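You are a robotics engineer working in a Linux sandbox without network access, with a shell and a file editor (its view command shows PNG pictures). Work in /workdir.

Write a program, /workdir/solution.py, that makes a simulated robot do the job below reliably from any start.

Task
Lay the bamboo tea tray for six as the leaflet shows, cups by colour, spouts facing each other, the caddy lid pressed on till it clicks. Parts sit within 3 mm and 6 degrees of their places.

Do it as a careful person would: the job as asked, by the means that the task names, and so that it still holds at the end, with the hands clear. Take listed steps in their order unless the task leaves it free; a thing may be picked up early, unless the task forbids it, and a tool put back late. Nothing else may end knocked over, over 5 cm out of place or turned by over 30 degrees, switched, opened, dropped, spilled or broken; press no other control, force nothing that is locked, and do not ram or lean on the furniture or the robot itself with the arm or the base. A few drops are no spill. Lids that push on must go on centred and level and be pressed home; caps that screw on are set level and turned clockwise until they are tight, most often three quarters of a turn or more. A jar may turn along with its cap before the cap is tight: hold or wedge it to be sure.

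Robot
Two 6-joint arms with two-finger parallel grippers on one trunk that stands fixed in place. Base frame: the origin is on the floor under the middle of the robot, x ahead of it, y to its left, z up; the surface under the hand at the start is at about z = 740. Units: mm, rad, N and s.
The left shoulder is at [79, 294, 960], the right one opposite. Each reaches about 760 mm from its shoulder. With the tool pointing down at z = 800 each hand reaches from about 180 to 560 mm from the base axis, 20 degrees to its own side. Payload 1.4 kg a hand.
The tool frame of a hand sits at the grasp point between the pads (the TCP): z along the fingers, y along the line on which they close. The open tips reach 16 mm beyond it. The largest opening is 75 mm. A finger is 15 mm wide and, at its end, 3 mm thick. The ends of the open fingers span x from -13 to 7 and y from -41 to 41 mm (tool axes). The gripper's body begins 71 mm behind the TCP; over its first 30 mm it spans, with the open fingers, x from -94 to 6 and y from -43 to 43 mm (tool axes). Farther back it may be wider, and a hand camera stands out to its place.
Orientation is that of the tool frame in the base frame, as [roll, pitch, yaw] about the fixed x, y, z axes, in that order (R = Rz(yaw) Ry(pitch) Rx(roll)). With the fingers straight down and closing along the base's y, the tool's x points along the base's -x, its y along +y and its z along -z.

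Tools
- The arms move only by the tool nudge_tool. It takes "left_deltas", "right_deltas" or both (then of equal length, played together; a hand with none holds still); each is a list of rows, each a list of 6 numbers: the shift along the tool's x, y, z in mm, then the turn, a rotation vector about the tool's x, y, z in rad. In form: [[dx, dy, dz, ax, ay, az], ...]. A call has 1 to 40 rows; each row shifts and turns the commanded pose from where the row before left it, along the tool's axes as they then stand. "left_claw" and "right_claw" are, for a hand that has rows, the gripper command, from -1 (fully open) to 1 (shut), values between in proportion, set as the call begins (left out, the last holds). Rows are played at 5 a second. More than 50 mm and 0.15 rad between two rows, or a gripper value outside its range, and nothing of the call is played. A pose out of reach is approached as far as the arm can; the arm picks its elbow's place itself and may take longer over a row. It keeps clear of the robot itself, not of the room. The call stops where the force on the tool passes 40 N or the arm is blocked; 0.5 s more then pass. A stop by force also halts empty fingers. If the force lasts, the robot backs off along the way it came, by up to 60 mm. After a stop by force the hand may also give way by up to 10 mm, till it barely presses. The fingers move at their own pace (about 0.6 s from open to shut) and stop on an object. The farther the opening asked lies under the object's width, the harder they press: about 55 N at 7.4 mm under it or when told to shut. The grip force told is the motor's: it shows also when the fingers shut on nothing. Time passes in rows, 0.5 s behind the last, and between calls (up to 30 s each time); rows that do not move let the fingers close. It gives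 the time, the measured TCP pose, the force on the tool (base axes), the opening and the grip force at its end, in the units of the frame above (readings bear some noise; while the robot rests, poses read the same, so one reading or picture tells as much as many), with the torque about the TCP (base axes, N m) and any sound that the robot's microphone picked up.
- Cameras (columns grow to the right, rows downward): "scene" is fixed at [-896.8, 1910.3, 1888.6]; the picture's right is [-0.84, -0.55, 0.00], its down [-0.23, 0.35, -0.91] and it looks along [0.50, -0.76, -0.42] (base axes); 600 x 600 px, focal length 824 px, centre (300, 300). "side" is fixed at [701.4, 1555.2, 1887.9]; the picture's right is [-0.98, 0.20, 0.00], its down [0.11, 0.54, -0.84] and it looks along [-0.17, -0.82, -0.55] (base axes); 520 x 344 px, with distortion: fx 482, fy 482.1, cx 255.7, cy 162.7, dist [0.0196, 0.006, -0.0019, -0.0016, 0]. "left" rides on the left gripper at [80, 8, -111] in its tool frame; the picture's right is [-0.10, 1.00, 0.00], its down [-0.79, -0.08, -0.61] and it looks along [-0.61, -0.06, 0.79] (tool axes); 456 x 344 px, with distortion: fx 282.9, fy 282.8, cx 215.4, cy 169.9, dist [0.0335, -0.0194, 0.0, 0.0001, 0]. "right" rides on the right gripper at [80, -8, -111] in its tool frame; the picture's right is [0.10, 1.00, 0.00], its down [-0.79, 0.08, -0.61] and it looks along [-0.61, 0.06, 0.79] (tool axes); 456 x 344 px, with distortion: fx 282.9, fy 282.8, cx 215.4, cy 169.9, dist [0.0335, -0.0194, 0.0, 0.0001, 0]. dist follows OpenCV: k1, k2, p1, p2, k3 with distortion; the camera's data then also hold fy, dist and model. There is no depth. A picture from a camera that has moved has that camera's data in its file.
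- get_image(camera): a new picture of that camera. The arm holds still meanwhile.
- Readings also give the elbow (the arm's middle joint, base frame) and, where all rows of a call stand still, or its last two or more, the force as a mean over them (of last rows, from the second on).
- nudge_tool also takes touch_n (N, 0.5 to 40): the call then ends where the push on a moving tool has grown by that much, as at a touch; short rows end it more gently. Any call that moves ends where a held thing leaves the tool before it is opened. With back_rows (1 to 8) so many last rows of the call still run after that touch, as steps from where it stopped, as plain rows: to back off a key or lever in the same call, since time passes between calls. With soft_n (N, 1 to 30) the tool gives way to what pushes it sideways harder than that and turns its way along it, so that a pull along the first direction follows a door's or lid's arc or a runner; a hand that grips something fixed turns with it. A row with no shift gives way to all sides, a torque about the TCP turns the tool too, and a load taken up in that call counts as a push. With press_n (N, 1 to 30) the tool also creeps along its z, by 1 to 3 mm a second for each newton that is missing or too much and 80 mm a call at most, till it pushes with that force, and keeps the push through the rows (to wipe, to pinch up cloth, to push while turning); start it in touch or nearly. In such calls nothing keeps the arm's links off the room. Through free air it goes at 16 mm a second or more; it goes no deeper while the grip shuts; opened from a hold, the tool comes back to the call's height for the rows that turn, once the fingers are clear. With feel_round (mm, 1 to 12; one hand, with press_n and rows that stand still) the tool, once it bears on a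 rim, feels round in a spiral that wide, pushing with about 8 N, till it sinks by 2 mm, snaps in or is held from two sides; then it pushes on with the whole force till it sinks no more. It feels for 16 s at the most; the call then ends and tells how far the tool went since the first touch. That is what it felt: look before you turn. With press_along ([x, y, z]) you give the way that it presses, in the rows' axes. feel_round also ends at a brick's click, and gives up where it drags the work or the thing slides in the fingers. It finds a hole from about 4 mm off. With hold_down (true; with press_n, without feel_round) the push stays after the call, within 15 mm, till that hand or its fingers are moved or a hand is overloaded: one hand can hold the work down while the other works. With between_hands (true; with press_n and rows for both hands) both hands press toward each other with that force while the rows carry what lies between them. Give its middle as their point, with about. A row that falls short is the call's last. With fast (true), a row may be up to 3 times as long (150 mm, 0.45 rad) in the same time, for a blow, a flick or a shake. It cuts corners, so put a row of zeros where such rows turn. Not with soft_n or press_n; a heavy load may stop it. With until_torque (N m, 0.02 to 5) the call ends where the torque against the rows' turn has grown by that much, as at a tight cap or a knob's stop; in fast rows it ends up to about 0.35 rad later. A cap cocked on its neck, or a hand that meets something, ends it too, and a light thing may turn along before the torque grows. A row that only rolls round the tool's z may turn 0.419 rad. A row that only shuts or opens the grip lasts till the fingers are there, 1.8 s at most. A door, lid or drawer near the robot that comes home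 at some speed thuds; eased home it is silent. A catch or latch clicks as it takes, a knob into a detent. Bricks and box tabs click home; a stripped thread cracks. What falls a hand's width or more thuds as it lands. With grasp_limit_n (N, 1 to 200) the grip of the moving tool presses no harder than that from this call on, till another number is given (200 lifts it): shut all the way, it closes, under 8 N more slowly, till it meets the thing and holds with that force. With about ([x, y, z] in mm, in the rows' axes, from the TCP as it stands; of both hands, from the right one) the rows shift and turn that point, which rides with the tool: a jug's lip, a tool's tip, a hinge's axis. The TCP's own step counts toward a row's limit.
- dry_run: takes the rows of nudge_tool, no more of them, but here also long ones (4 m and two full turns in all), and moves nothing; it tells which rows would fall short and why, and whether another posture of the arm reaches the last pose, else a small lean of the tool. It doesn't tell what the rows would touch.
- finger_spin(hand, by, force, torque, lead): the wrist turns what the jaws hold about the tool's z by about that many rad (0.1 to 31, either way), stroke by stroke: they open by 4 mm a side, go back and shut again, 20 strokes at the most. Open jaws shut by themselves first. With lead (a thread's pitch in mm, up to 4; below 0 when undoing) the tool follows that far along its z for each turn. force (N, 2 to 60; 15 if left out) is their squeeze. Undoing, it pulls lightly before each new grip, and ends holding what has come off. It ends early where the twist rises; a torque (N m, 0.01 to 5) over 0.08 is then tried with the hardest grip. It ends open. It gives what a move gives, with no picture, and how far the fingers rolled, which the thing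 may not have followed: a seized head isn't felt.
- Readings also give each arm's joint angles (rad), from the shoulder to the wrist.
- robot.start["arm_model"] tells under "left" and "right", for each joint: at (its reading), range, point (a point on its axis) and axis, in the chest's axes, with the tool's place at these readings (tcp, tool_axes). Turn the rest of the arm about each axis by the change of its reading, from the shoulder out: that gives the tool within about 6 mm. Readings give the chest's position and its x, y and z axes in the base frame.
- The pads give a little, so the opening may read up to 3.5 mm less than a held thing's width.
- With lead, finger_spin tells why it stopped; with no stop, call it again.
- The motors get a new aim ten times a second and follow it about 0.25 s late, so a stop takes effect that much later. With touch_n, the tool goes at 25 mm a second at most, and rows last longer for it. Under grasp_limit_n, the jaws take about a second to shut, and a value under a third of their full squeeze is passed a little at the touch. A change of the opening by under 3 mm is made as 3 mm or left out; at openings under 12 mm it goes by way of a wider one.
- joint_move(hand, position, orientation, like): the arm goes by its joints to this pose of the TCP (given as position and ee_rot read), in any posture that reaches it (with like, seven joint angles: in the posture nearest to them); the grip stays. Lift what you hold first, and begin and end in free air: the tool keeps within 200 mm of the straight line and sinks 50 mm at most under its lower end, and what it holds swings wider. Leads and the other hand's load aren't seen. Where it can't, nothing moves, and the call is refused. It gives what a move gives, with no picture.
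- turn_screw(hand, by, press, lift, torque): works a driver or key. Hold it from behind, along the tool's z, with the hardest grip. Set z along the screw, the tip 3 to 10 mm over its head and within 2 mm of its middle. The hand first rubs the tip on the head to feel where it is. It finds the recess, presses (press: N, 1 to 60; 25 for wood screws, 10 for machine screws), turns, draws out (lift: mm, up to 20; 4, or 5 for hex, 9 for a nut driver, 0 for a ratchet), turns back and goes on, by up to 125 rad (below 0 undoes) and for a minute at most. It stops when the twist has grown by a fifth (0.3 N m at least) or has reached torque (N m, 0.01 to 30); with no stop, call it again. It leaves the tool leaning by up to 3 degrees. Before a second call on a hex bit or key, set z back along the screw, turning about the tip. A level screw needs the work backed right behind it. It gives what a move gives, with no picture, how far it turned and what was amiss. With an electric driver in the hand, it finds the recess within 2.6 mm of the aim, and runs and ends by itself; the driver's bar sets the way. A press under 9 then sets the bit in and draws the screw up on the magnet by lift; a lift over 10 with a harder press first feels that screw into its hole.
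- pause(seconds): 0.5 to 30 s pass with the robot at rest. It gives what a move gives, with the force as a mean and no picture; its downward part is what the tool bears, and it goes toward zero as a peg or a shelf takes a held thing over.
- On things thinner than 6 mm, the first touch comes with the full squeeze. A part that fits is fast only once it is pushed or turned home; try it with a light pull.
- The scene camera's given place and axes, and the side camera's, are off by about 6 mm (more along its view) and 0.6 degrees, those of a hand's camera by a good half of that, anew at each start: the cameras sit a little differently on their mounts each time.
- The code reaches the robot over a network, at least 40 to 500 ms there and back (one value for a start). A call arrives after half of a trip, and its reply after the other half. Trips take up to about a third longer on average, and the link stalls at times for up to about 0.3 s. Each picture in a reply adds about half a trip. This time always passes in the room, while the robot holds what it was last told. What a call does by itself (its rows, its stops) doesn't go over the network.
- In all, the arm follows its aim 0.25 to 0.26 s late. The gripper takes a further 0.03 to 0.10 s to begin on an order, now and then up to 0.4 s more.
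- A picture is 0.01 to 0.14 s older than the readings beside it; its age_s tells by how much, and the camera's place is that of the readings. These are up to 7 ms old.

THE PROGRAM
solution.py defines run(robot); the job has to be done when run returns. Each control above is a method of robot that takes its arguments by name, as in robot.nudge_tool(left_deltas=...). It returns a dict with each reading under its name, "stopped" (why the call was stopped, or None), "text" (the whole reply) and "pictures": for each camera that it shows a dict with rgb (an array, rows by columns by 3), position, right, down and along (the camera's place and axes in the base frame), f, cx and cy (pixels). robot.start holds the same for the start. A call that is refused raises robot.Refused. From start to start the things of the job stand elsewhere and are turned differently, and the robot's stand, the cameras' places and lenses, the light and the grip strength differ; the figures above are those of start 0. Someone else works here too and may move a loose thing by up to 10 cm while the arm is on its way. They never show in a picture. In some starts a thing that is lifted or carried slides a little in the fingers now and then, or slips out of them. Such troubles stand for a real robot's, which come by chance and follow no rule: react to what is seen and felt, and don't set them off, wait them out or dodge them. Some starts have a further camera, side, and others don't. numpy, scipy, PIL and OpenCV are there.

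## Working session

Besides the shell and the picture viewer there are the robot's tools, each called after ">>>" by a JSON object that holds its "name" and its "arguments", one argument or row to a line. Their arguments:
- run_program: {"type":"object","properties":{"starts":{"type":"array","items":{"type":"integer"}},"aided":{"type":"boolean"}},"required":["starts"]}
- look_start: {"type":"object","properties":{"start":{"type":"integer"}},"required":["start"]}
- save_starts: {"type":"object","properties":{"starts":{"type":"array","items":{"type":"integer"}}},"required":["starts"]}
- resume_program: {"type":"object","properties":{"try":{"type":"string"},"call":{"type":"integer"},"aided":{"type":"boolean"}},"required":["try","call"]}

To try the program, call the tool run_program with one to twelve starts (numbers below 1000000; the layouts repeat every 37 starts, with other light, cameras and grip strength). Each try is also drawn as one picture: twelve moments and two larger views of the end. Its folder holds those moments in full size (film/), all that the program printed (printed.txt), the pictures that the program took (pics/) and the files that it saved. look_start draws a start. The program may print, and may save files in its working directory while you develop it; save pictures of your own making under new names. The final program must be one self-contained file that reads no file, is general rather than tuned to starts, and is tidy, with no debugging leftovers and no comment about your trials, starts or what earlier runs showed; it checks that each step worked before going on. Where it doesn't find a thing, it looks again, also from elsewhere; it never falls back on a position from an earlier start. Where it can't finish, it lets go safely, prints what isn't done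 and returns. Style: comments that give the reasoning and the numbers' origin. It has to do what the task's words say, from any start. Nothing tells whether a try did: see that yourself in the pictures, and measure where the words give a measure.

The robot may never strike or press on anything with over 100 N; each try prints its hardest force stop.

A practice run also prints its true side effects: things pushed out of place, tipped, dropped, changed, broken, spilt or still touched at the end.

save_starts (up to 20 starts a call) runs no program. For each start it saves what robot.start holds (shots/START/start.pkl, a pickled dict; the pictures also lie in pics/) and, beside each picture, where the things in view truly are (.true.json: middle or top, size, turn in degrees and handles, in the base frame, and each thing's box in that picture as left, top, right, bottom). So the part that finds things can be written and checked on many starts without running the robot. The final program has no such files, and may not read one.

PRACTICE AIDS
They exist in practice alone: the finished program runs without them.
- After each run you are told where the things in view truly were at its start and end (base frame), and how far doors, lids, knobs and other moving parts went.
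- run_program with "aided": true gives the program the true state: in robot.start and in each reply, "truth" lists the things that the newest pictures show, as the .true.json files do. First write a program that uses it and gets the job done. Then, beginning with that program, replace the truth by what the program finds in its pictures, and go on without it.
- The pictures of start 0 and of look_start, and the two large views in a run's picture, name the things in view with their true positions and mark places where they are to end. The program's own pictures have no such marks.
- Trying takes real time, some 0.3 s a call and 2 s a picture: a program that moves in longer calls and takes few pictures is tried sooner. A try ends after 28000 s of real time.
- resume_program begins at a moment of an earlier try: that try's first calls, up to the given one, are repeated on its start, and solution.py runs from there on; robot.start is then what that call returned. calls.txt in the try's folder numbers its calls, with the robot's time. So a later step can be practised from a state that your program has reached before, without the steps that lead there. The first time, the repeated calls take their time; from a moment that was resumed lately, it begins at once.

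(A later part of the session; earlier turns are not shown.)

```bash
cd /workdir && ls && wc -l src/*.py
```

```text
base.py
bundle.py
c0.pkl
cal.pkl
d1.pkl
d2.pkl
d3.pkl
d4.pkl
dv.py
e1.py
e2.py
e3.py
e4.py
e5.py
e6.py
found.pkl
kin.py
lf.py
lib.py
mont.py
ortho.py
pics
runs
shapes.pkl
shapes0.py
shots
solution.py
src
start0
t1.py
t2.py
t3.py
t4.py
t5.py
tr.py
u1.py
u10.py
u11.py
u12.py
u13.py
u14.py
u2.py
u3.py
u4.py
u5.py
u6.py
u7.py
u8.py
u9.py
v
x0.pkl
  102 src/10_geometry.py
  206 src/20_arm.py
  181 src/30_shapes.py
   34 src/35_parts.py
  228 src/40_seeing.py
  114 src/50_calibrating.py
  101 src/55_finding.py
  966 total
```

```bash
cd /workdir && cat src/10_geometry.py src/20_arm.py
```

```text
import functools
import math
from collections import namedtuple

import cv2
import numpy as np

# ---------------------------------------------------------------------------
# Geometry. Poses are 4x4 matrices in the base frame; units are mm and rad.
# ---------------------------------------------------------------------------

TABLE = 740.0
UP = np.array([0.0, 0.0, 1.0])


def rot(vector):
    return cv2.Rodrigues(np.asarray(vector, float))[0]


def turn_of(matrix):
    """Rotation vector of a rotation matrix (exact for small turns too)."""
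    sine = 0.5 * np.array([matrix[2, 1] - matrix[1, 2], matrix[0, 2] - matrix[2, 0],
                           matrix[1, 0] - matrix[0, 1]])
    size = np.linalg.norm(sine)
    angle = math.atan2(size, 0.5 * (np.trace(matrix) - 1))
    if angle > 3.0:
        return cv2.Rodrigues(np.ascontiguousarray(matrix))[0].ravel()
    return sine * (angle / size if size > 1e-12 else 1.0)


def rpy(roll, pitch, yaw):
    return rot([0, 0, yaw]) @ rot([0, pitch, 0]) @ rot([roll, 0, 0])


def pose(place=(0, 0, 0), axes=None):
    result = np.eye(4)
    result[:3, 3] = place
    if axes is not None:
        result[:3, :3] = axes
    return result


def upright(place, yaw=0.0):
    return pose(place, rot([0, 0, yaw]))


def inverse(a):
    return pose(-a[:3, 3] @ a[:3, :3], a[:3, :3].T)


def apply(a, points):
    return np.asarray(points, float) @ a[:3, :3].T + a[:3, 3]


def shifted(a, shift):
    return pose(a[:3, 3] + shift, a[:3, :3])


def blend(a, b, share):
    turn = turn_of(a[:3, :3].T @ b[:3, :3])
    return pose(a[:3, 3] + share * (b[:3, 3] - a[:3, 3]), a[:3, :3] @ rot(share * turn))


def yaw_of(a):
    return math.atan2(a[1, 0], a[0, 0])


def lean_of(a):
    return math.acos(min(1.0, a[2, 2]))


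def wrap(angle):
    return (angle + math.pi) % (2 * math.pi) - math.pi


def flat_distance(a, b):
    return math.hypot(a[0, 3] - b[0, 3], a[1, 3] - b[1, 3])


def tool_pose(place, heading, tilt):
    """Fingers down, the camera looking along `heading`, tips tilted forward by `tilt`."""
    return pose(place, rpy(0, -tilt, heading) @ np.diag([-1.0, 1.0, -1.0]))


def circle(count):
    angles = np.arange(count) * 2 * math.pi / count
    return np.stack([np.cos(angles), np.sin(angles), 0 * angles], 1)


class Unknown:
    """A vector that is estimated from pictures, with its prior mean and spread."""

    def __init__(self, spread):
        self.spread = np.array(spread, float)
        self.value = np.zeros(len(spread))
        self.mean = np.zeros(len(spread))


class Trouble(Exception):
    """A step did not go as planned; the caller looks again and retries."""


# ---------------------------------------------------------------------------
# The arms. Joint vectors are (azimuth, shoulder, elbow, pitch, side, roll).
# ---------------------------------------------------------------------------

# Link lengths, from robot.start["arm_model"].
SHOULDER_OUT, UPPER_ARM, FOREARM, WRIST_LINK, FOREARM_KINK = 20.0, 264.0, 252.2, 74.0, 0.24
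WRIST_IN_TOOL = np.array([-44.0, 0.0, -166.3])
# The joints' ranges, less a margin for their zero errors and for friction.
JOINT_LOW = np.array([-2.0, -1.0, 0.58, -1.40, -1.30, -1.90])
JOINT_HIGH = np.array([2.0, 1.9, 2.90, 1.44, 1.30, 1.90])
# How far a joint's command leads before friction lets it move, measured with
# slow steps to and fro. The shoulder's share grows with the load on it.
FRICTION = np.array([0.0030, 0.0155, 0.0080, 0.0065, 0.0065, 0.0065])
# The azimuth also has this much play to either side of its reading (seen in pictures).
BACKLASH = 0.0028
# A joint is only turned back for more than this; less is within its scatter.
DEAD_BAND = np.array([0.0008, 0.003, 0.005, 0.005, 0.004, 0.006])
# What the readings leave out, as means and spreads over calibrations of both arms:
# six zero errors, the sag of shoulder, elbow and wrist, the base's shift and lean.
ERROR_MEAN = np.array([0, 0.008, -0.003, 0.016, 0.004, 0, 0.004, 0.035, 0.011, -0.008, -2.2, 0, -2.6, 0, -0.0145])
ERROR_SPREAD = [0.003, 0.007, 0.003, 0.035, 0.025, 0.045, 0.004, 0.018, 0.003, 0.003, 1, 1.5, 1.5, 0.003, 0.006]
OPENING = 75.0


class Arm:
    """One arm: its kinematics, their calibration, and moves that allow for friction."""

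    def __init__(self, robot, name):
        self.robot, self.name = robot, name
        self.sign = 1 if name == "left" else -1
        self.base = np.array([60.0, 300.0 * self.sign, 960.0])
        # The camera's place in the tool frame, as the robot reports it.
        self.told_mount = pose([80.4, 7.9 * self.sign, -110.75 - 0.85 * self.sign],
                               rpy(-0.6587, 0, math.pi / 2 + 0.0976 * self.sign))
        self.mount_error = Unknown([3.0, 2.5, 3.5, 0.004, 0.004, 0.004])
        self.joint_error = Unknown(ERROR_SPREAD)
        self.local_error = np.zeros(6)  # what the latest picture added to these
        self.lead = np.zeros(6)  # command minus reading, joint by joint
        self.table_colour = None  # as this hand's camera renders it
        self.heard = ""
        self.take_reading(robot.start, None)

    def forward(self, q):
        azimuth, shoulder, elbow, pitch, side, roll = q
        upper = math.pi / 2 - shoulder
        fore = upper - elbow + FOREARM_KINK
        tilt = math.pi - shoulder - elbow - pitch
        out = (SHOULDER_OUT + UPPER_ARM * math.cos(upper) + FOREARM * math.cos(fore)
               + WRIST_LINK * math.sin(tilt))
        up = UPPER_ARM * math.sin(upper) + FOREARM * math.sin(fore) - WRIST_LINK * math.cos(tilt)
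        axes = (rot([0, 0, azimuth]) @ rot([0, -tilt, 0]) @ rot([side, 0, 0])
                @ rot([0, 0, -roll])) * [-1, 1, -1]
        wrist = self.base + [out * math.cos(azimuth), out * math.sin(azimuth), up]
        return pose(wrist - axes @ WRIST_IN_TOOL, axes)

    def joints(self, tool):
        """Inverse kinematics; beyond the reach the elbow comes out straight."""
        x, y, z = tool[:3, 3] + tool[:3, :3] @ WRIST_IN_TOOL - self.base
        azimuth = math.atan2(y, x)
        cos, sin = math.cos(azimuth), math.sin(azimuth)
        (bx, by, bz), (fx, fy, fz) = tool[:3, 0], tool[:3, 2]
        side = math.asin(max(-1.0, min(1.0, fy * cos - fx * sin)))
        tilt = math.atan2(fx * cos + fy * sin, -fz)
        out = math.hypot(x, y) - WRIST_LINK * math.sin(tilt) - SHOULDER_OUT
        up = z + WRIST_LINK * math.cos(tilt)
        bend = math.acos(max(-1.0, min(1.0, (out * out + up * up - UPPER_ARM ** 2 - FOREARM ** 2)
                                       / (2 * UPPER_ARM * FOREARM))))
        shoulder = math.pi / 2 - math.atan2(up, out) - math.atan2(
            FOREARM * math.sin(bend), UPPER_ARM + FOREARM * math.cos(bend))
        elbow = bend + FOREARM_KINK
        ahead = -(bx * cos + by * sin) * math.cos(tilt) - bz * math.sin(tilt)
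        roll = math.atan2((by * cos - bx * sin) / max(math.cos(side), 1e-6), ahead)
        return np.array([azimuth, shoulder, elbow, math.pi - tilt - shoulder - elbow, side, roll])

    def reaches(self, tool, margin=0.0):
        q = self.joints(inverse(self.footing()) @ tool)
        return bool(np.all(q > JOINT_LOW + margin) and np.all(q < JOINT_HIGH - margin))

    def error_at(self, q):
        """True joint angles minus read ones: zero errors, and sag in step with the weight's lever."""
        error = ERROR_MEAN + self.joint_error.value
        fore = math.sin(q[1] + q[2] - FOREARM_KINK)
        hand = math.sin(q[1] + q[2] + q[3])
        loads = [math.sin(q[1]) + 0.6 * fore + 0.2 * hand - 1.0, fore + 0.3 * hand - 1.0,
                 hand - 0.3, math.sin(q[4])]
        return error[:6] + np.concatenate([[-0.3 * error[4]], error[6:10] * loads, [0]])

    def footing(self):
        """The error of the arm's base. The wrist's zero errors hardly move the tips of
        a hand in its usual posture: each comes with a shift that makes up for it."""
        error = ERROR_MEAN + self.joint_error.value
        lean = rot([error[13], error[14], 0])
        shift = error[10:13] + [229 * error[3], -43 * error[4] - 25 * error[5], 0]
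        return pose(self.base + shift - lean @ self.base, lean)

    def mount(self):
        error = self.mount_error.value
        return pose(self.told_mount[:3, 3] + error[:3], rot(error[3:]) @ self.told_mount[:3, :3])

    def tool_at(self, q, local_error):
        return self.footing() @ self.forward(q + self.error_at(q) + local_error)

    def tool(self):
        """Where the tool truly is, as far as is known."""
        return self.tool_at(self.q, self.local_error)

    def reading_for(self, tool):
        true = self.joints(inverse(self.footing()) @ tool) - self.local_error
        return true - self.error_at(true - self.error_at(true))

    def take_reading(self, reply, came_from):
        """Note a reply; within its play the azimuth stays toward where it `came_from`."""
        self.q = self.joints(pose(reply[self.name + "_position"], rpy(*reply[self.name + "_ee_rot"])))
        if came_from is not None:
            self.q[0] += np.clip(came_from - self.q[0], -BACKLASH, BACKLASH)
        self.width = reply[self.name + "_width"]
        self.force = np.array(reply[self.name + "_wrist_force"])

    def friction(self, q):
        band = FRICTION.copy()
        band[0] += BACKLASH
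        band[1] *= 0.6 + 0.7 * math.sin(max(q[1], 0.0))
        return band

    def play(self, commands, start, **options):
        """Send commanded joint vectors as rows; `start` is the command as it stands."""
        rows, last, azimuth = [], self.forward(start), self.q[0]
        for command in commands:
            # Drawn along on a longer leash than the true one, this ends on the side the joint came from.
            azimuth = np.clip(azimuth, command[0] - 0.012, command[0] + 0.012)
            goal = self.forward(command)
            step = inverse(last) @ goal
            parts = 1 + int(max(np.linalg.norm(step[:3, 3]) / 49, np.linalg.norm(turn_of(step[:3, :3])) / 0.147))
            for between in [blend(last, goal, (i + 1) / parts) for i in range(parts)]:
                step = inverse(last) @ between
                rows.append([*step[:3, 3].tolist(), *turn_of(step[:3, :3]).tolist()])
                last = between
        options = {self.name + "_claw" if key == "claw" else key: value for key, value in options.items()}
        for first in range(0, len(rows), 40):
            reply = self.robot.nudge_tool(**{self.name + "_deltas": rows[first:first + 40]}, **options)
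            self.take_reading(reply, azimuth)
            self.heard = reply["text"]
            if reply["stopped"] or "out of reach" in reply["text"]:
                return False
        return True

    def follow(self, tools, touching=False, **options):
        """Move through these tool poses, one row each; False if the robot stopped early.

        Each joint's command leads by its friction in the way the joint is to go.
        When `touching`, the lead beyond friction is a spring's load against the
        thing touched, and is kept so that the next move takes it off again."""
        before, start = self.q, self.q + self.lead
        lead, anchor, commands = self.lead, self.q, []
        for tool in tools:
            goal = self.reading_for(tool)
            band = self.friction(goal)
            moving = np.abs(goal - anchor) > DEAD_BAND
            lead = np.where(moving, np.sign(goal - anchor) * band, np.clip(lead, -band, band))
            anchor = np.where(moving, goal, anchor)
            commands.append(goal + lead)
        completed = self.play(commands, start, **options)
        if not completed:
            self.lead = np.zeros(6)
        elif touching:
            self.lead = commands[-1] - self.q
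        else:
            went_along = (self.q - before) * np.sign(lead) > 0.004
            self.lead = np.where(went_along, lead, np.clip(commands[-1] - self.q, -band, band))
        return completed

    def glide(self, waypoints, pace=40.0, **options):
        """Move along straight pieces through the waypoints, easing off at the end."""
        tools, last = [], self.tool()
        for goal in waypoints:
            turn = np.linalg.norm(turn_of(last[:3, :3].T @ goal[:3, :3]))
            length = max(np.linalg.norm(goal[:3, 3] - last[:3, 3]), 320 * turn)
            parts = 1 + int(length / pace)
            tools += [blend(last, goal, (i + 1) / parts) for i in range(parts)]
            if goal is waypoints[-1] and length / parts > 8:
                tools.insert(-1, blend(last, goal, 1 - 0.2 / parts))
            last = goal
        return self.follow(tools, **options)

    def settle(self, goal, within, tries=4):
        """Creep to a pose until the readings are `within` mm of it sideways."""
        for _ in range(tries):
            now = self.tool()
            miss = goal[:3, 3] - now[:3, 3]
            if (math.hypot(miss[0], miss[1]) < within and abs(miss[2]) < 1.5 * within
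                    and np.linalg.norm(turn_of(now[:3, :3].T @ goal[:3, :3])) < 0.015):
                return True
            self.glide([goal], pace=15)
        return False

    def grip(self, width, rows=2, **options):
        """Set the fingers' opening with the arm's command at rest."""
        command = self.q + self.lead
        self.play([command] * rows, command, claw=claw_for(width), **options)
        self.lead = command - self.q


def claw_for(width):
    return float(np.clip(1 - 2 * width / OPENING, -1, 1))
```

```bash
cd /workdir && cat src/30_shapes.py src/35_parts.py
```

```text
# ---------------------------------------------------------------------------
# Shapes. Each tells which of its edges an eye can see (points and directions,
# in its own frame) and which points it hides from that eye.
# ---------------------------------------------------------------------------

def strokes(corners, spacing):
    """Points and directions along a polyline."""
    points, directions = [], []
    for a, b in zip(corners, corners[1:]):
        length = np.linalg.norm(b - a)
        count = max(1, round(length / spacing))
        points.append(a + (np.arange(count)[:, None] + 0.5) / count * (b - a))
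        directions.append(np.tile((b - a) / length, (count, 1)))
    return np.vstack(points), np.vstack(directions)


class Turned:
    """A body of revolution, with tubes for a spout or a handle.

    The profile lists (radius, height) from the middle of the bottom, up the
    outside and down the inside. `marks` are its corners that show as lines
    even against the body itself. A tube lists (x, height, radius)."""

    signed = False

    def __init__(self, profile, marks=(), tubes=()):
        self.profile, self.marks = np.array(profile, float), list(marks)
        self.tubes = [np.array(tube, float) for tube in tubes]
        step = np.diff(self.profile, axis=0)
        self.normals = step[:, ::-1] * [1, -1] / np.linalg.norm(step, axis=1)[:, None]
        self.radius, self.height = self.profile.max(0)
        self.extent = max([self.radius] + [(abs(t[:, 0]) + t[:, 2]).max() for t in self.tubes])
        self.middle = UP * self.height / 2
        self.ball = math.hypot(self.extent, self.height / 2)
        beads = [strokes(tube, 4.0)[0] for tube in self.tubes]
        self.beads = np.vstack(beads) if beads else np.zeros((0, 3))

    def crossings(self, points, eye):
        """Where the lines from points (0) to the eye (1) cross the body; nan where they don't."""
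        way = eye - points
        r0, z0 = self.profile[:-1].T
        dr, dz = np.diff(self.profile, axis=0).T
        dz = np.where(np.abs(dz) < 0.02, 0.02, dz)  # a flat face is taken as a very blunt cone
        there = r0 + (points[:, 2:] - z0) * dr / dz
        growth = way[:, 2:] * dr / dz
        a = (way[:, :2] ** 2).sum(1)[:, None] - growth ** 2
        b = (way[:, :2] * points[:, :2]).sum(1)[:, None] - there * growth
        c = (points[:, :2] ** 2).sum(1)[:, None] - there ** 2
        with np.errstate(invalid="ignore", divide="ignore"):
            root = np.sqrt(b * b - a * c)
            roots = np.stack([(root - b) / a, (-root - b) / a])
            share = (points[:, 2:] + roots * way[:, 2:] - z0) / dz
            return np.hstack(np.where((share >= 0) & (share <= 1), roots, np.nan))

    def hides(self, points, eye):
        hidden = (np.abs(self.crossings(points, eye) - 0.5) < 0.5).any(1)
        if self.tubes:
            way = eye - points
            way /= np.linalg.norm(way, axis=1)[:, None]
            to_bead = self.beads[:, [0, 0, 1]] * [1, 0, 1] - points[:, None]
            along = np.maximum((to_bead * way[:, None]).sum(2), 0)
            hidden |= ((to_bead ** 2).sum(2) - along ** 2 < (0.9 * self.beads[:, 2]) ** 2).any(1)
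        return hidden

    def edges(self, eye, spacing):
        (r, z), (nr, nz) = self.profile.T, self.normals.T
        out, bearing = max(math.hypot(eye[0], eye[1]), 1e-6), math.atan2(eye[1], eye[0])
        lift = nz * (eye[2] - z[:-1]) - nr * r[:-1]  # a face is seen where nr * out * cos + lift > 0
        points, directions, outward, marked = [], [], [], []
        for i in range(1, len(r) - 1):
            ring = circle(max(10, int(2 * math.pi * r[i] / spacing)))
            seen = np.outer(ring[:, :2] @ eye[:2], nr[i - 1:i + 1]) + lift[i - 1:i + 1] > 0
            ring = ring[seen.any(1) if i in self.marks else seen[:, 0] != seen[:, 1]]
            normal = self.normals[i - 1] + self.normals[i]
            normal /= np.linalg.norm(normal)
            points.append(ring * r[i] + UP * z[i])
            directions.append(ring[:, [1, 0, 2]] * [-1, 1, 0])
            outward.append(ring * normal[0] + UP * normal[1])
            marked += [i in self.marks] * len(ring)
        for i in np.flatnonzero(np.abs(lift) < np.abs(nr) * out):
            half = math.acos(-lift[i] / (nr[i] * out))
            for angle in (bearing - half, bearing + half):
                spoke = np.array([math.cos(angle), math.sin(angle), 0])
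                line, along = strokes(self.profile[i:i + 2] @ [spoke, UP], spacing)
                points.append(line)
                directions.append(along)
                outward.append(np.tile(spoke * nr[i] + UP * nz[i], (len(line), 1)))
                marked += [False] * len(line)
        for tube in self.tubes:
            line, along = strokes(tube, spacing)
            middle, along = line[:, [0, 0, 1]] * [1, 0, 1], along[:, [0, 0, 1]] * [1, 0, 1]
            across = np.cross(along, eye - middle)
            across /= np.linalg.norm(across, axis=1)[:, None]
            for side in (across, -across):
                points.append(middle + side * line[:, 2:])
                directions.append(along)
                outward.append(side)
                marked += [False] * len(line)
        points, directions = np.vstack(points), np.vstack(directions)
        clear = points + 0.15 * np.vstack(outward)
        keep = ~self.hides(clear, eye) & (np.array(marked) | np.isnan(self.crossings(clear, eye)).all(1))
        return points[keep], directions[keep]


class Tray:
    """The tray; x runs to the leaflet's right and y to its far side.

    Its edges are signed: the brighter side lies to the left of their direction."""

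    signed = True
    HALF = np.array([150.0, 138.0])
    RIM_WIDTH, RIM, DECK, FLOOR, SKIRT = 6.1, 24.9, 22.0, 16.2, 17.7
    # (x, y, radius) of the recesses: pot, pitcher, caddy, then the stands' middle and near row.
    RECESSES = np.array([(-84, 82, 22.45), (30, 82, 19.45), (115, 102, 22.45),
                         (-92, -15, 18.45), (0, -15, 18.45), (92, -15, 18.45),
                         (-92, -97, 18.45), (0, -97, 18.45), (92, -97, 18.45)])
    middle, ball = UP * 12, 205.0

    def hides(self, points, eye):
        share = (self.RIM - points[:, 2:]) / (eye[2] - points[:, 2:])
        through = (points + share * (eye - points))[:, :2]
        return (points[:, 2] < self.FLOOR - 4) & (np.abs(through) < self.HALF).all(1)

    def edges(self, eye, spacing):
        pieces = []
        for normal in circle(4).round():
            along = np.cross(normal, UP)
            half, length = np.abs(normal[:2]) @ self.HALF, np.abs(along[:2]) @ self.HALF - 12
            # Of the dark rim's two walls the one turned to the eye shows its lower end.
            outer = normal * half + UP * (self.SKIRT if eye @ normal > half else self.RIM)
            inner = normal * (half - self.RIM_WIDTH) + UP * (
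                self.DECK if eye @ normal < half - self.RIM_WIDTH else self.RIM)
            pieces.append(strokes([outer - length * along, outer + length * along], 2 * spacing))
            pieces.append(strokes([inner + length * along, inner - length * along], 2 * spacing))
        for x, y, radius in self.RECESSES:
            ring = circle(max(12, int(2 * math.pi * radius / spacing)))
            view = eye - [x, y, self.DECK]
            facing = ring @ view / np.linalg.norm(view)
            # The far wall is a dark crescent; the floor is brighter than the deck.
            for part, height, way in ((ring[facing < -0.3], self.DECK, 1), (ring[facing < -0.3], self.FLOOR, -1),
                                      (ring[facing > 0.05], self.DECK, -1)):
                pieces.append((part * radius + [x, y, height], way * np.cross(part, UP)))
        return np.vstack([p for p, _ in pieces]), np.vstack([d for _, d in pieces])


class Fingers:
    """The black fingers as the hand's camera sees them, measured in its pictures.

    Rows are (x, y, z) in the tool frame, y counted from a finger's inner face."""

    signed = True
    BACK = np.array([(5.91, 2.87, 14), (5.81, 4.16, 7), (6.02, 5.3, 0), (5.07, 6.88, -6),
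                     (7.78, 8.66, -20), (6.05, 17.08, -35), (6.71, 20.06, -44), (6, 24, -59)])
    FRONT = np.array([(-10.44, 0, 10), (-17.73, 0, 2), (-23.41, 0, -7), (-35.64, 1.19, -18),
                      (-45.68, 1.73, -30), (-60.46, 3.51, -42), (-94, 0, -58)])
    TIP = np.array([(5, 0, 16.6), (5, 2.4, 16.6)])

    def __init__(self, width):
        self.width = width

    def placed(self, points, side):
        return (points + [0, self.width / 2, 0]) * [1, side, 1]

    def edges(self, eye, spacing):
        pieces = []
        for side in (1, -1):
            pieces.append(strokes(self.placed(self.BACK[:-1], side)[::side], 4.0))
            pieces.append(strokes(self.placed(self.TIP, side)[::side], 1.0))
            if self.width > 30:
                pieces.append(strokes(self.placed(self.FRONT[:-1], side)[::-side], 4.0))
        return np.vstack([p for p, _ in pieces]), np.vstack([d for _, d in pieces])

    def slabs(self):
        """Convex slices that together fill both fingers."""
        levels = [np.vstack([self.TIP, (-4, 0, 15)])]
        for x, y, z in self.BACK[1:]:
            front = np.interp(-z, -self.FRONT[:, 2], self.FRONT[:, 0])
            levels.append(np.array([(x, y, z), (x, 0, z), (front, 0, z)]))
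        return [self.placed(np.vstack(pair), side) for pair in zip(levels, levels[1:]) for side in (1, -1)]


SHAPES = {k: Turned(**v) for k, v in pickle.load(open('/workdir/shapes.pkl', 'rb')).items()}

# Colours against the table's, as logarithms: red over green, blue over green, brightness.
# Means and spreads over pictures in different light.
COLOURS = {
    "table": ((0.0, 0.0, -0.05), (0.025, 0.04, 0.3)),
    "bamboo": ((0.08, -0.15, -0.1), (0.035, 0.07, 0.3)),
    "walnut": ((0.08, 0.06, -0.75), (0.05, 0.065, 0.25)),
    "clay": ((0.26, 0.04, -0.6), (0.07, 0.06, 0.45)),
    "grey": ((-0.14, 0.18, -0.2), (0.03, 0.05, 0.45)),
    "green": ((-0.43, -0.02, -0.5), (0.12, 0.08, 0.35)),
    "blue": ((-0.32, 0.55, -0.66), (0.14, 0.15, 0.35)),
    "red": ((0.72, 0.0, -0.9), (0.17, 0.1, 0.4)),
    "gold": ((0.08, -0.53, -0.35), (0.07, 0.13, 0.35)),
}

# `disc` is the height and radius at which a kind looks like a disc of its colour from above.
Kind = namedtuple("Kind", "shape colour count disc")
KINDS = {
    "teapot": Kind(SHAPES["pot"], "clay", 1, (40, 29)),
    "infuser": Kind(SHAPES["infuser"], "grey", 1, (44, 24)),
    "teapot lid": Kind(SHAPES["lid"], "clay", 1, (11, 25)),
    "pitcher": Kind(SHAPES["pitcher"], "grey", 1, (45, 27)),
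    "strainer": Kind(SHAPES["strainer"], "grey", 1, (17, 28)),
    "caddy": Kind(SHAPES["caddy"], "red", 1, (60, 20)),
    "caddy lid": Kind(SHAPES["cap"], "gold", 1, (10, 22)),
    "brush stand": Kind(SHAPES["socket"], "walnut", 1, (5, 23)),
    "stand": Kind(SHAPES["stand"], "walnut", 6, (13, 28)),
    "green cup": Kind(SHAPES["cup"], "green", 2, (30, 24)),
    "white cup": Kind(SHAPES["cup"], "grey", 2, (30, 24)),
    "blue cup": Kind(SHAPES["cup"], "blue", 2, (30, 24)),
}
```

```bash
cd /workdir && cat src/40_seeing.py
```

```text
# ---------------------------------------------------------------------------
# Seeing: poses and the arms' errors are fitted to the edges in the pictures.
# ---------------------------------------------------------------------------

def small(error):
    return pose(error[:3], rot(error[3:]))


class Thing:
    """Something with a shape and a pose; while in a hand, `rest` is its pose in the tool frame."""

    def __init__(self, name, shape, rest=None, spread=(20, 20, 0.3, 0.003, 0.003, 0.2), hand=None):
        self.name, self.shape, self.hand = name, shape, hand
        self.put(rest, spread)

    def put(self, rest, spread):
        self.rest, self.error = rest, Unknown(spread)

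    def pose(self, tool=None):
        own = self.rest @ small(self.error.value)
        if self.hand is None:
            return own
        return (self.hand.tool() if tool is None else tool) @ own


class Picture:
    """A hand camera's picture, with the joint readings at which it was taken."""

    BODY_ROW = 255  # from this row on the gripper's body is in the way
    SLACK = np.array([2.5, 1.5, 1.5, 2, 3, 3]) / 1000  # joint errors that the calibration leaves unexplained

    def __init__(self, arm, data):
        self.arm, self.rgb = arm, data["rgb"]
        self.smooth = cv2.GaussianBlur(self.rgb.astype(np.float32), (0, 0), 0.7)
        self.focal, self.centre = np.array([data["f"], data["fy"]]), np.array([data["cx"], data["cy"]])
        self.distortion = data["dist"][:2]
        self.q = arm.q
        self.slack = Unknown(self.SLACK)
        self.fingers = Thing("fingers", Fingers(arm.width), np.eye(4), hand=arm)
        self.mask_fingers()

    def tool(self):
        return self.arm.tool_at(self.q, self.slack.value)

    def camera(self):
        return self.tool() @ self.arm.mount()

    def project(self, points):
        """Pixels of points given in the camera's frame."""
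        flat = points[..., :2] / np.maximum(points[..., 2:], 1.0)
        square = np.minimum((flat * flat).sum(-1, keepdims=True), 1.5)
        return flat * (1 + square * (self.distortion[0] + square * self.distortion[1])) * self.focal + self.centre

    def mask_fingers(self):
        """Mark the pixels that show the room rather than the hand or the picture's border."""
        self.free = np.zeros(self.rgb.shape[:2], np.uint8)
        self.free[3:self.BODY_ROW, 3:-3] = 1
        for slab in self.fingers.shape.slabs():
            pixels = self.project(apply(inverse(self.arm.mount()), slab))
            cv2.fillConvexPoly(self.free, cv2.convexHull(pixels.round().astype(np.int32)), 0)
        self.free = cv2.erode(self.free, np.ones((5, 5), np.uint8))

    def shows(self, pixels):
        rows, columns = self.free.shape
        at = np.clip(np.rint(pixels), 0, [columns - 1, rows - 1]).astype(int)
        return self.free[at[..., 1], at[..., 0]] > 0

    def colours(self, pixels, image=None):
        pixels = pixels.astype(np.float32)
        return cv2.remap(self.smooth if image is None else image, pixels[..., 0], pixels[..., 1],
                         cv2.INTER_CUBIC, borderMode=cv2.BORDER_REPLICATE)

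    def from_above(self, xs, ys, height):
        """The pixels of a level grid at this height, where it is in view, and how far away."""
        view = inverse(self.camera()).astype(np.float32)
        seen = (xs[:, None, None] * view[:3, 0] + ys[None, :, None] * view[:3, 1]
                + np.float32(height) * view[:3, 2] + view[:3, 3])
        pixels = self.project(seen)
        return pixels, self.shows(pixels) & (seen[..., 2] > 30), np.linalg.norm(seen, axis=2)

    def tints(self):
        """For each colour in COLOURS, how likely each pixel is of it."""
        light = np.log(cv2.pyrDown(self.rgb).astype(np.float32) + 12) - self.arm.table_colour
        shade = np.stack([light[..., 0] - light[..., 1], light[..., 2] - light[..., 1], light.mean(2)], -1)
        odds = {name: (1 + (((shade - np.float32(mean)) / np.float32(spread)) ** 2).sum(2) / 6) ** -4.5
                / math.prod(spread) for name, (mean, spread) in COLOURS.items()}
        total = sum(odds.values()) + 1.0  # one more share stands for any other colour
        return {name: share / total for name, share in odds.items()}

    def tint(self, colour, pixels):
        return self.colours(pixels.reshape(-1, pixels.shape[-2], 2) / 2, self.tints[colour]).reshape(pixels.shape[:-1])

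    def unhidden(self, points, others, tool):
        """Which of these points (camera frame) have none of the other things in front of them."""
        view = inverse(tool @ self.arm.mount())
        clear = np.ones(len(points), bool)
        lengths = np.linalg.norm(points, axis=1)
        for other in others:
            there = view @ other.pose(tool)
            middle = apply(there, other.shape.middle)
            along = np.minimum(points @ middle / lengths, lengths)
            near = clear & (middle @ middle - along * (2 * points @ middle / lengths - along) < other.shape.ball ** 2)
            if near.any():
                back = inverse(there)
                clear[near] = ~other.shape.hides(apply(back, points[near]), back[:3, 3])
        return clear

    def outline(self, thing, scene=()):
        """The thing's visible edge points in its own frame, their pixels and the edges' normals there."""
        tool = self.tool()
        there = inverse(tool @ self.arm.mount()) @ thing.pose(tool)
        eye = inverse(there)[:3, 3]
        if thing is not self.fingers:
            x, y, z = apply(there, thing.shape.middle)
            if z < -thing.shape.ball or max(abs(x) - 0.87 * z, -y - 0.61 * z, y - 0.33 * z) > 1.4 * thing.shape.ball:
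                return np.zeros((0, 3)), np.zeros((0, 2)), np.zeros((0, 2))
        points, directions = thing.shape.edges(eye, max(2.0, np.linalg.norm(eye) / 80))
        seen = apply(there, points)
        pixels = self.project(seen)
        along = self.project(seen + 0.5 * directions @ there[:3, :3].T) - pixels
        normals = along[:, ::-1] * [1, -1] / (np.linalg.norm(along, axis=1)[:, None] + 1e-9)
        keep = seen[:, 2] > 30
        if thing is not self.fingers:
            keep &= self.shows(pixels)
            keep[keep] = self.unhidden(seen[keep], [other for other in scene if other is not thing], tool)
        return points[keep], pixels[keep], normals[keep]

    def edges_near(self, pixels, normals, reach, signed):
        """Offset along each normal to the best edge within `reach` pixels, and its contrast."""
        pitch = 0.5 if reach < 8 else 1.0
        steps = np.arange(-reach - 2, reach + 2.01, pitch)
        spots = pixels[:, None] + steps[:, None] * normals[:, None]
        beside = 1.2 * normals[:, None, ::-1] * [1, -1]
        colours = (self.colours(spots - beside) + self.colours(spots) + self.colours(spots + beside)) / 3
        slope = (colours[:, 2:] - colours[:, :-2]) / (2 * pitch)
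        light = slope.mean(2)
        # Changes of hue count more than those of brightness, which shadows cause too.
        strength = light if signed else np.sqrt(light ** 2 + 3 * ((slope - light[..., None]) ** 2).mean(2))
        level = colours[:, 1:-1].mean(2) + 25
        steps, rows = steps[1:-1], np.arange(len(pixels))
        inner = strength[:, 1:-1]
        peaks = (inner >= strength[:, 2:]) & (inner > strength[:, :-2]) & (inner > 0)
        merit = np.sqrt(np.abs(inner) / level[:, 1:-1]) * np.exp(-0.7 * (steps[1:-1] / reach) ** 2) * peaks
        best = merit.argmax(1) + 1
        before, top, after = strength[rows, best - 1], strength[rows, best], strength[rows, best + 1]
        offsets = steps[best] + pitch * np.clip(0.5 * (before - after) / (before - 2 * top + after - 1e-9), -1, 1)
        return offsets, np.where(peaks.any(1), top / level[rows, best], 0.0)

    def match(self, thing, scene, reach):
        """Edge points of a thing with their offsets from the picture's edges and their weights."""
        points, pixels, normals = self.outline(thing, scene)
        if not len(points):
            return points, normals, np.zeros(0), np.zeros(0)
        offsets, contrast = self.edges_near(pixels, normals, reach, thing.shape.signed)
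        weights = contrast ** 2 / (contrast ** 2 + 0.03 ** 2)  # the table's grain stays under 0.03
        if thing is not self.fingers:
            weights *= self.shows(pixels + offsets[:, None] * normals)
        return points, normals, offsets, weights

    def camera_motions(self, unknowns):
        """How the camera moves, in its own frame, for each component of these unknowns."""
        back, motions = inverse(self.camera()), {}
        for unknown in (self.arm.mount_error, self.arm.joint_error, self.slack):
            if unknown in unknowns:
                columns = []
                for i, value in enumerate(unknown.value):
                    unknown.value[i] = value + 1e-5
                    step = back @ self.camera()
                    unknown.value[i] = value
                    columns.append(np.concatenate([step[:3, 3], turn_of(step[:3, :3])]) / 1e-5)
                motions[unknown] = np.array(columns).T
        return motions


def fit(pictures, things, unknowns, reaches, scene=(), fingers=False):
    """Adjust the unknowns until the things' edges lie on those in the pictures.

    One robust Gauss-Newton step is made for each search reach (pixels).
    Returns each unknown's standard deviations."""
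    ends = np.cumsum([len(unknown.value) for unknown in unknowns])
    slots = {unknown: slice(end - len(unknown.value), end) for unknown, end in zip(unknowns, ends)}
    for reach in reaches:
        scale = max(0.5, reach / 4)
        stiffness = np.concatenate([unknown.spread for unknown in unknowns]) ** -2.0
        normal = np.diag(stiffness)
        pull = stiffness * np.concatenate([unknown.mean - unknown.value for unknown in unknowns])
        for picture in pictures:
            tool, motions = picture.tool(), None
            view = inverse(tool @ picture.arm.mount())
            for thing in list(things) + [picture.fingers] * fingers:
                points, normals, offsets, weights = picture.match(thing, scene, reach)
                if len(points) < 4:
                    continue
                motions = picture.camera_motions(slots) if motions is None else motions
                there = view @ thing.pose(tool)
                seen = apply(there, points)
                slope = normals * picture.focal / seen[:, 2:]
                slope = np.column_stack([slope, -(slope * seen[:, :2]).sum(1) / seen[:, 2]])
                by_camera = -np.hstack([slope, np.cross(seen, slope)])
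                blocks = {unknown: by_camera @ motion for unknown, motion in motions.items()
                          if thing.hand is None or unknown is picture.arm.mount_error}
                if thing.error in slots:
                    slope = slope @ there[:3, :3]
                    turned = np.cross(points, slope)
                    blocks[thing.error] = np.hstack([slope @ rot(thing.error.value[3:]).T, turned])
                weights = weights / (1 + (offsets / scale) ** 2) ** 2 / (1.5 * scale) ** 2
                for one, a in blocks.items():
                    pull[slots[one]] += a.T @ (weights * offsets)
                    for other, b in blocks.items():
                        normal[slots[one], slots[other]] += (a.T * weights) @ b
        step = np.linalg.solve(normal, pull)
        for unknown in unknowns:
            unknown.value += step[slots[unknown]]
    deviations = np.sqrt(np.diag(np.linalg.inv(normal)))
    return {unknown: deviations[slots[unknown]] for unknown in unknowns}


def support(pictures, thing, scene=()):
    """How many of the thing's edge points have an edge on them, and how many are in view."""
    found = total = 0
    for picture in pictures:
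        _, _, offsets, weights = picture.match(thing, scene, 2.5)
        found += (weights * np.exp(-0.5 * (offsets / 0.9) ** 2)).sum()
        total += len(offsets)
    return found, total
```

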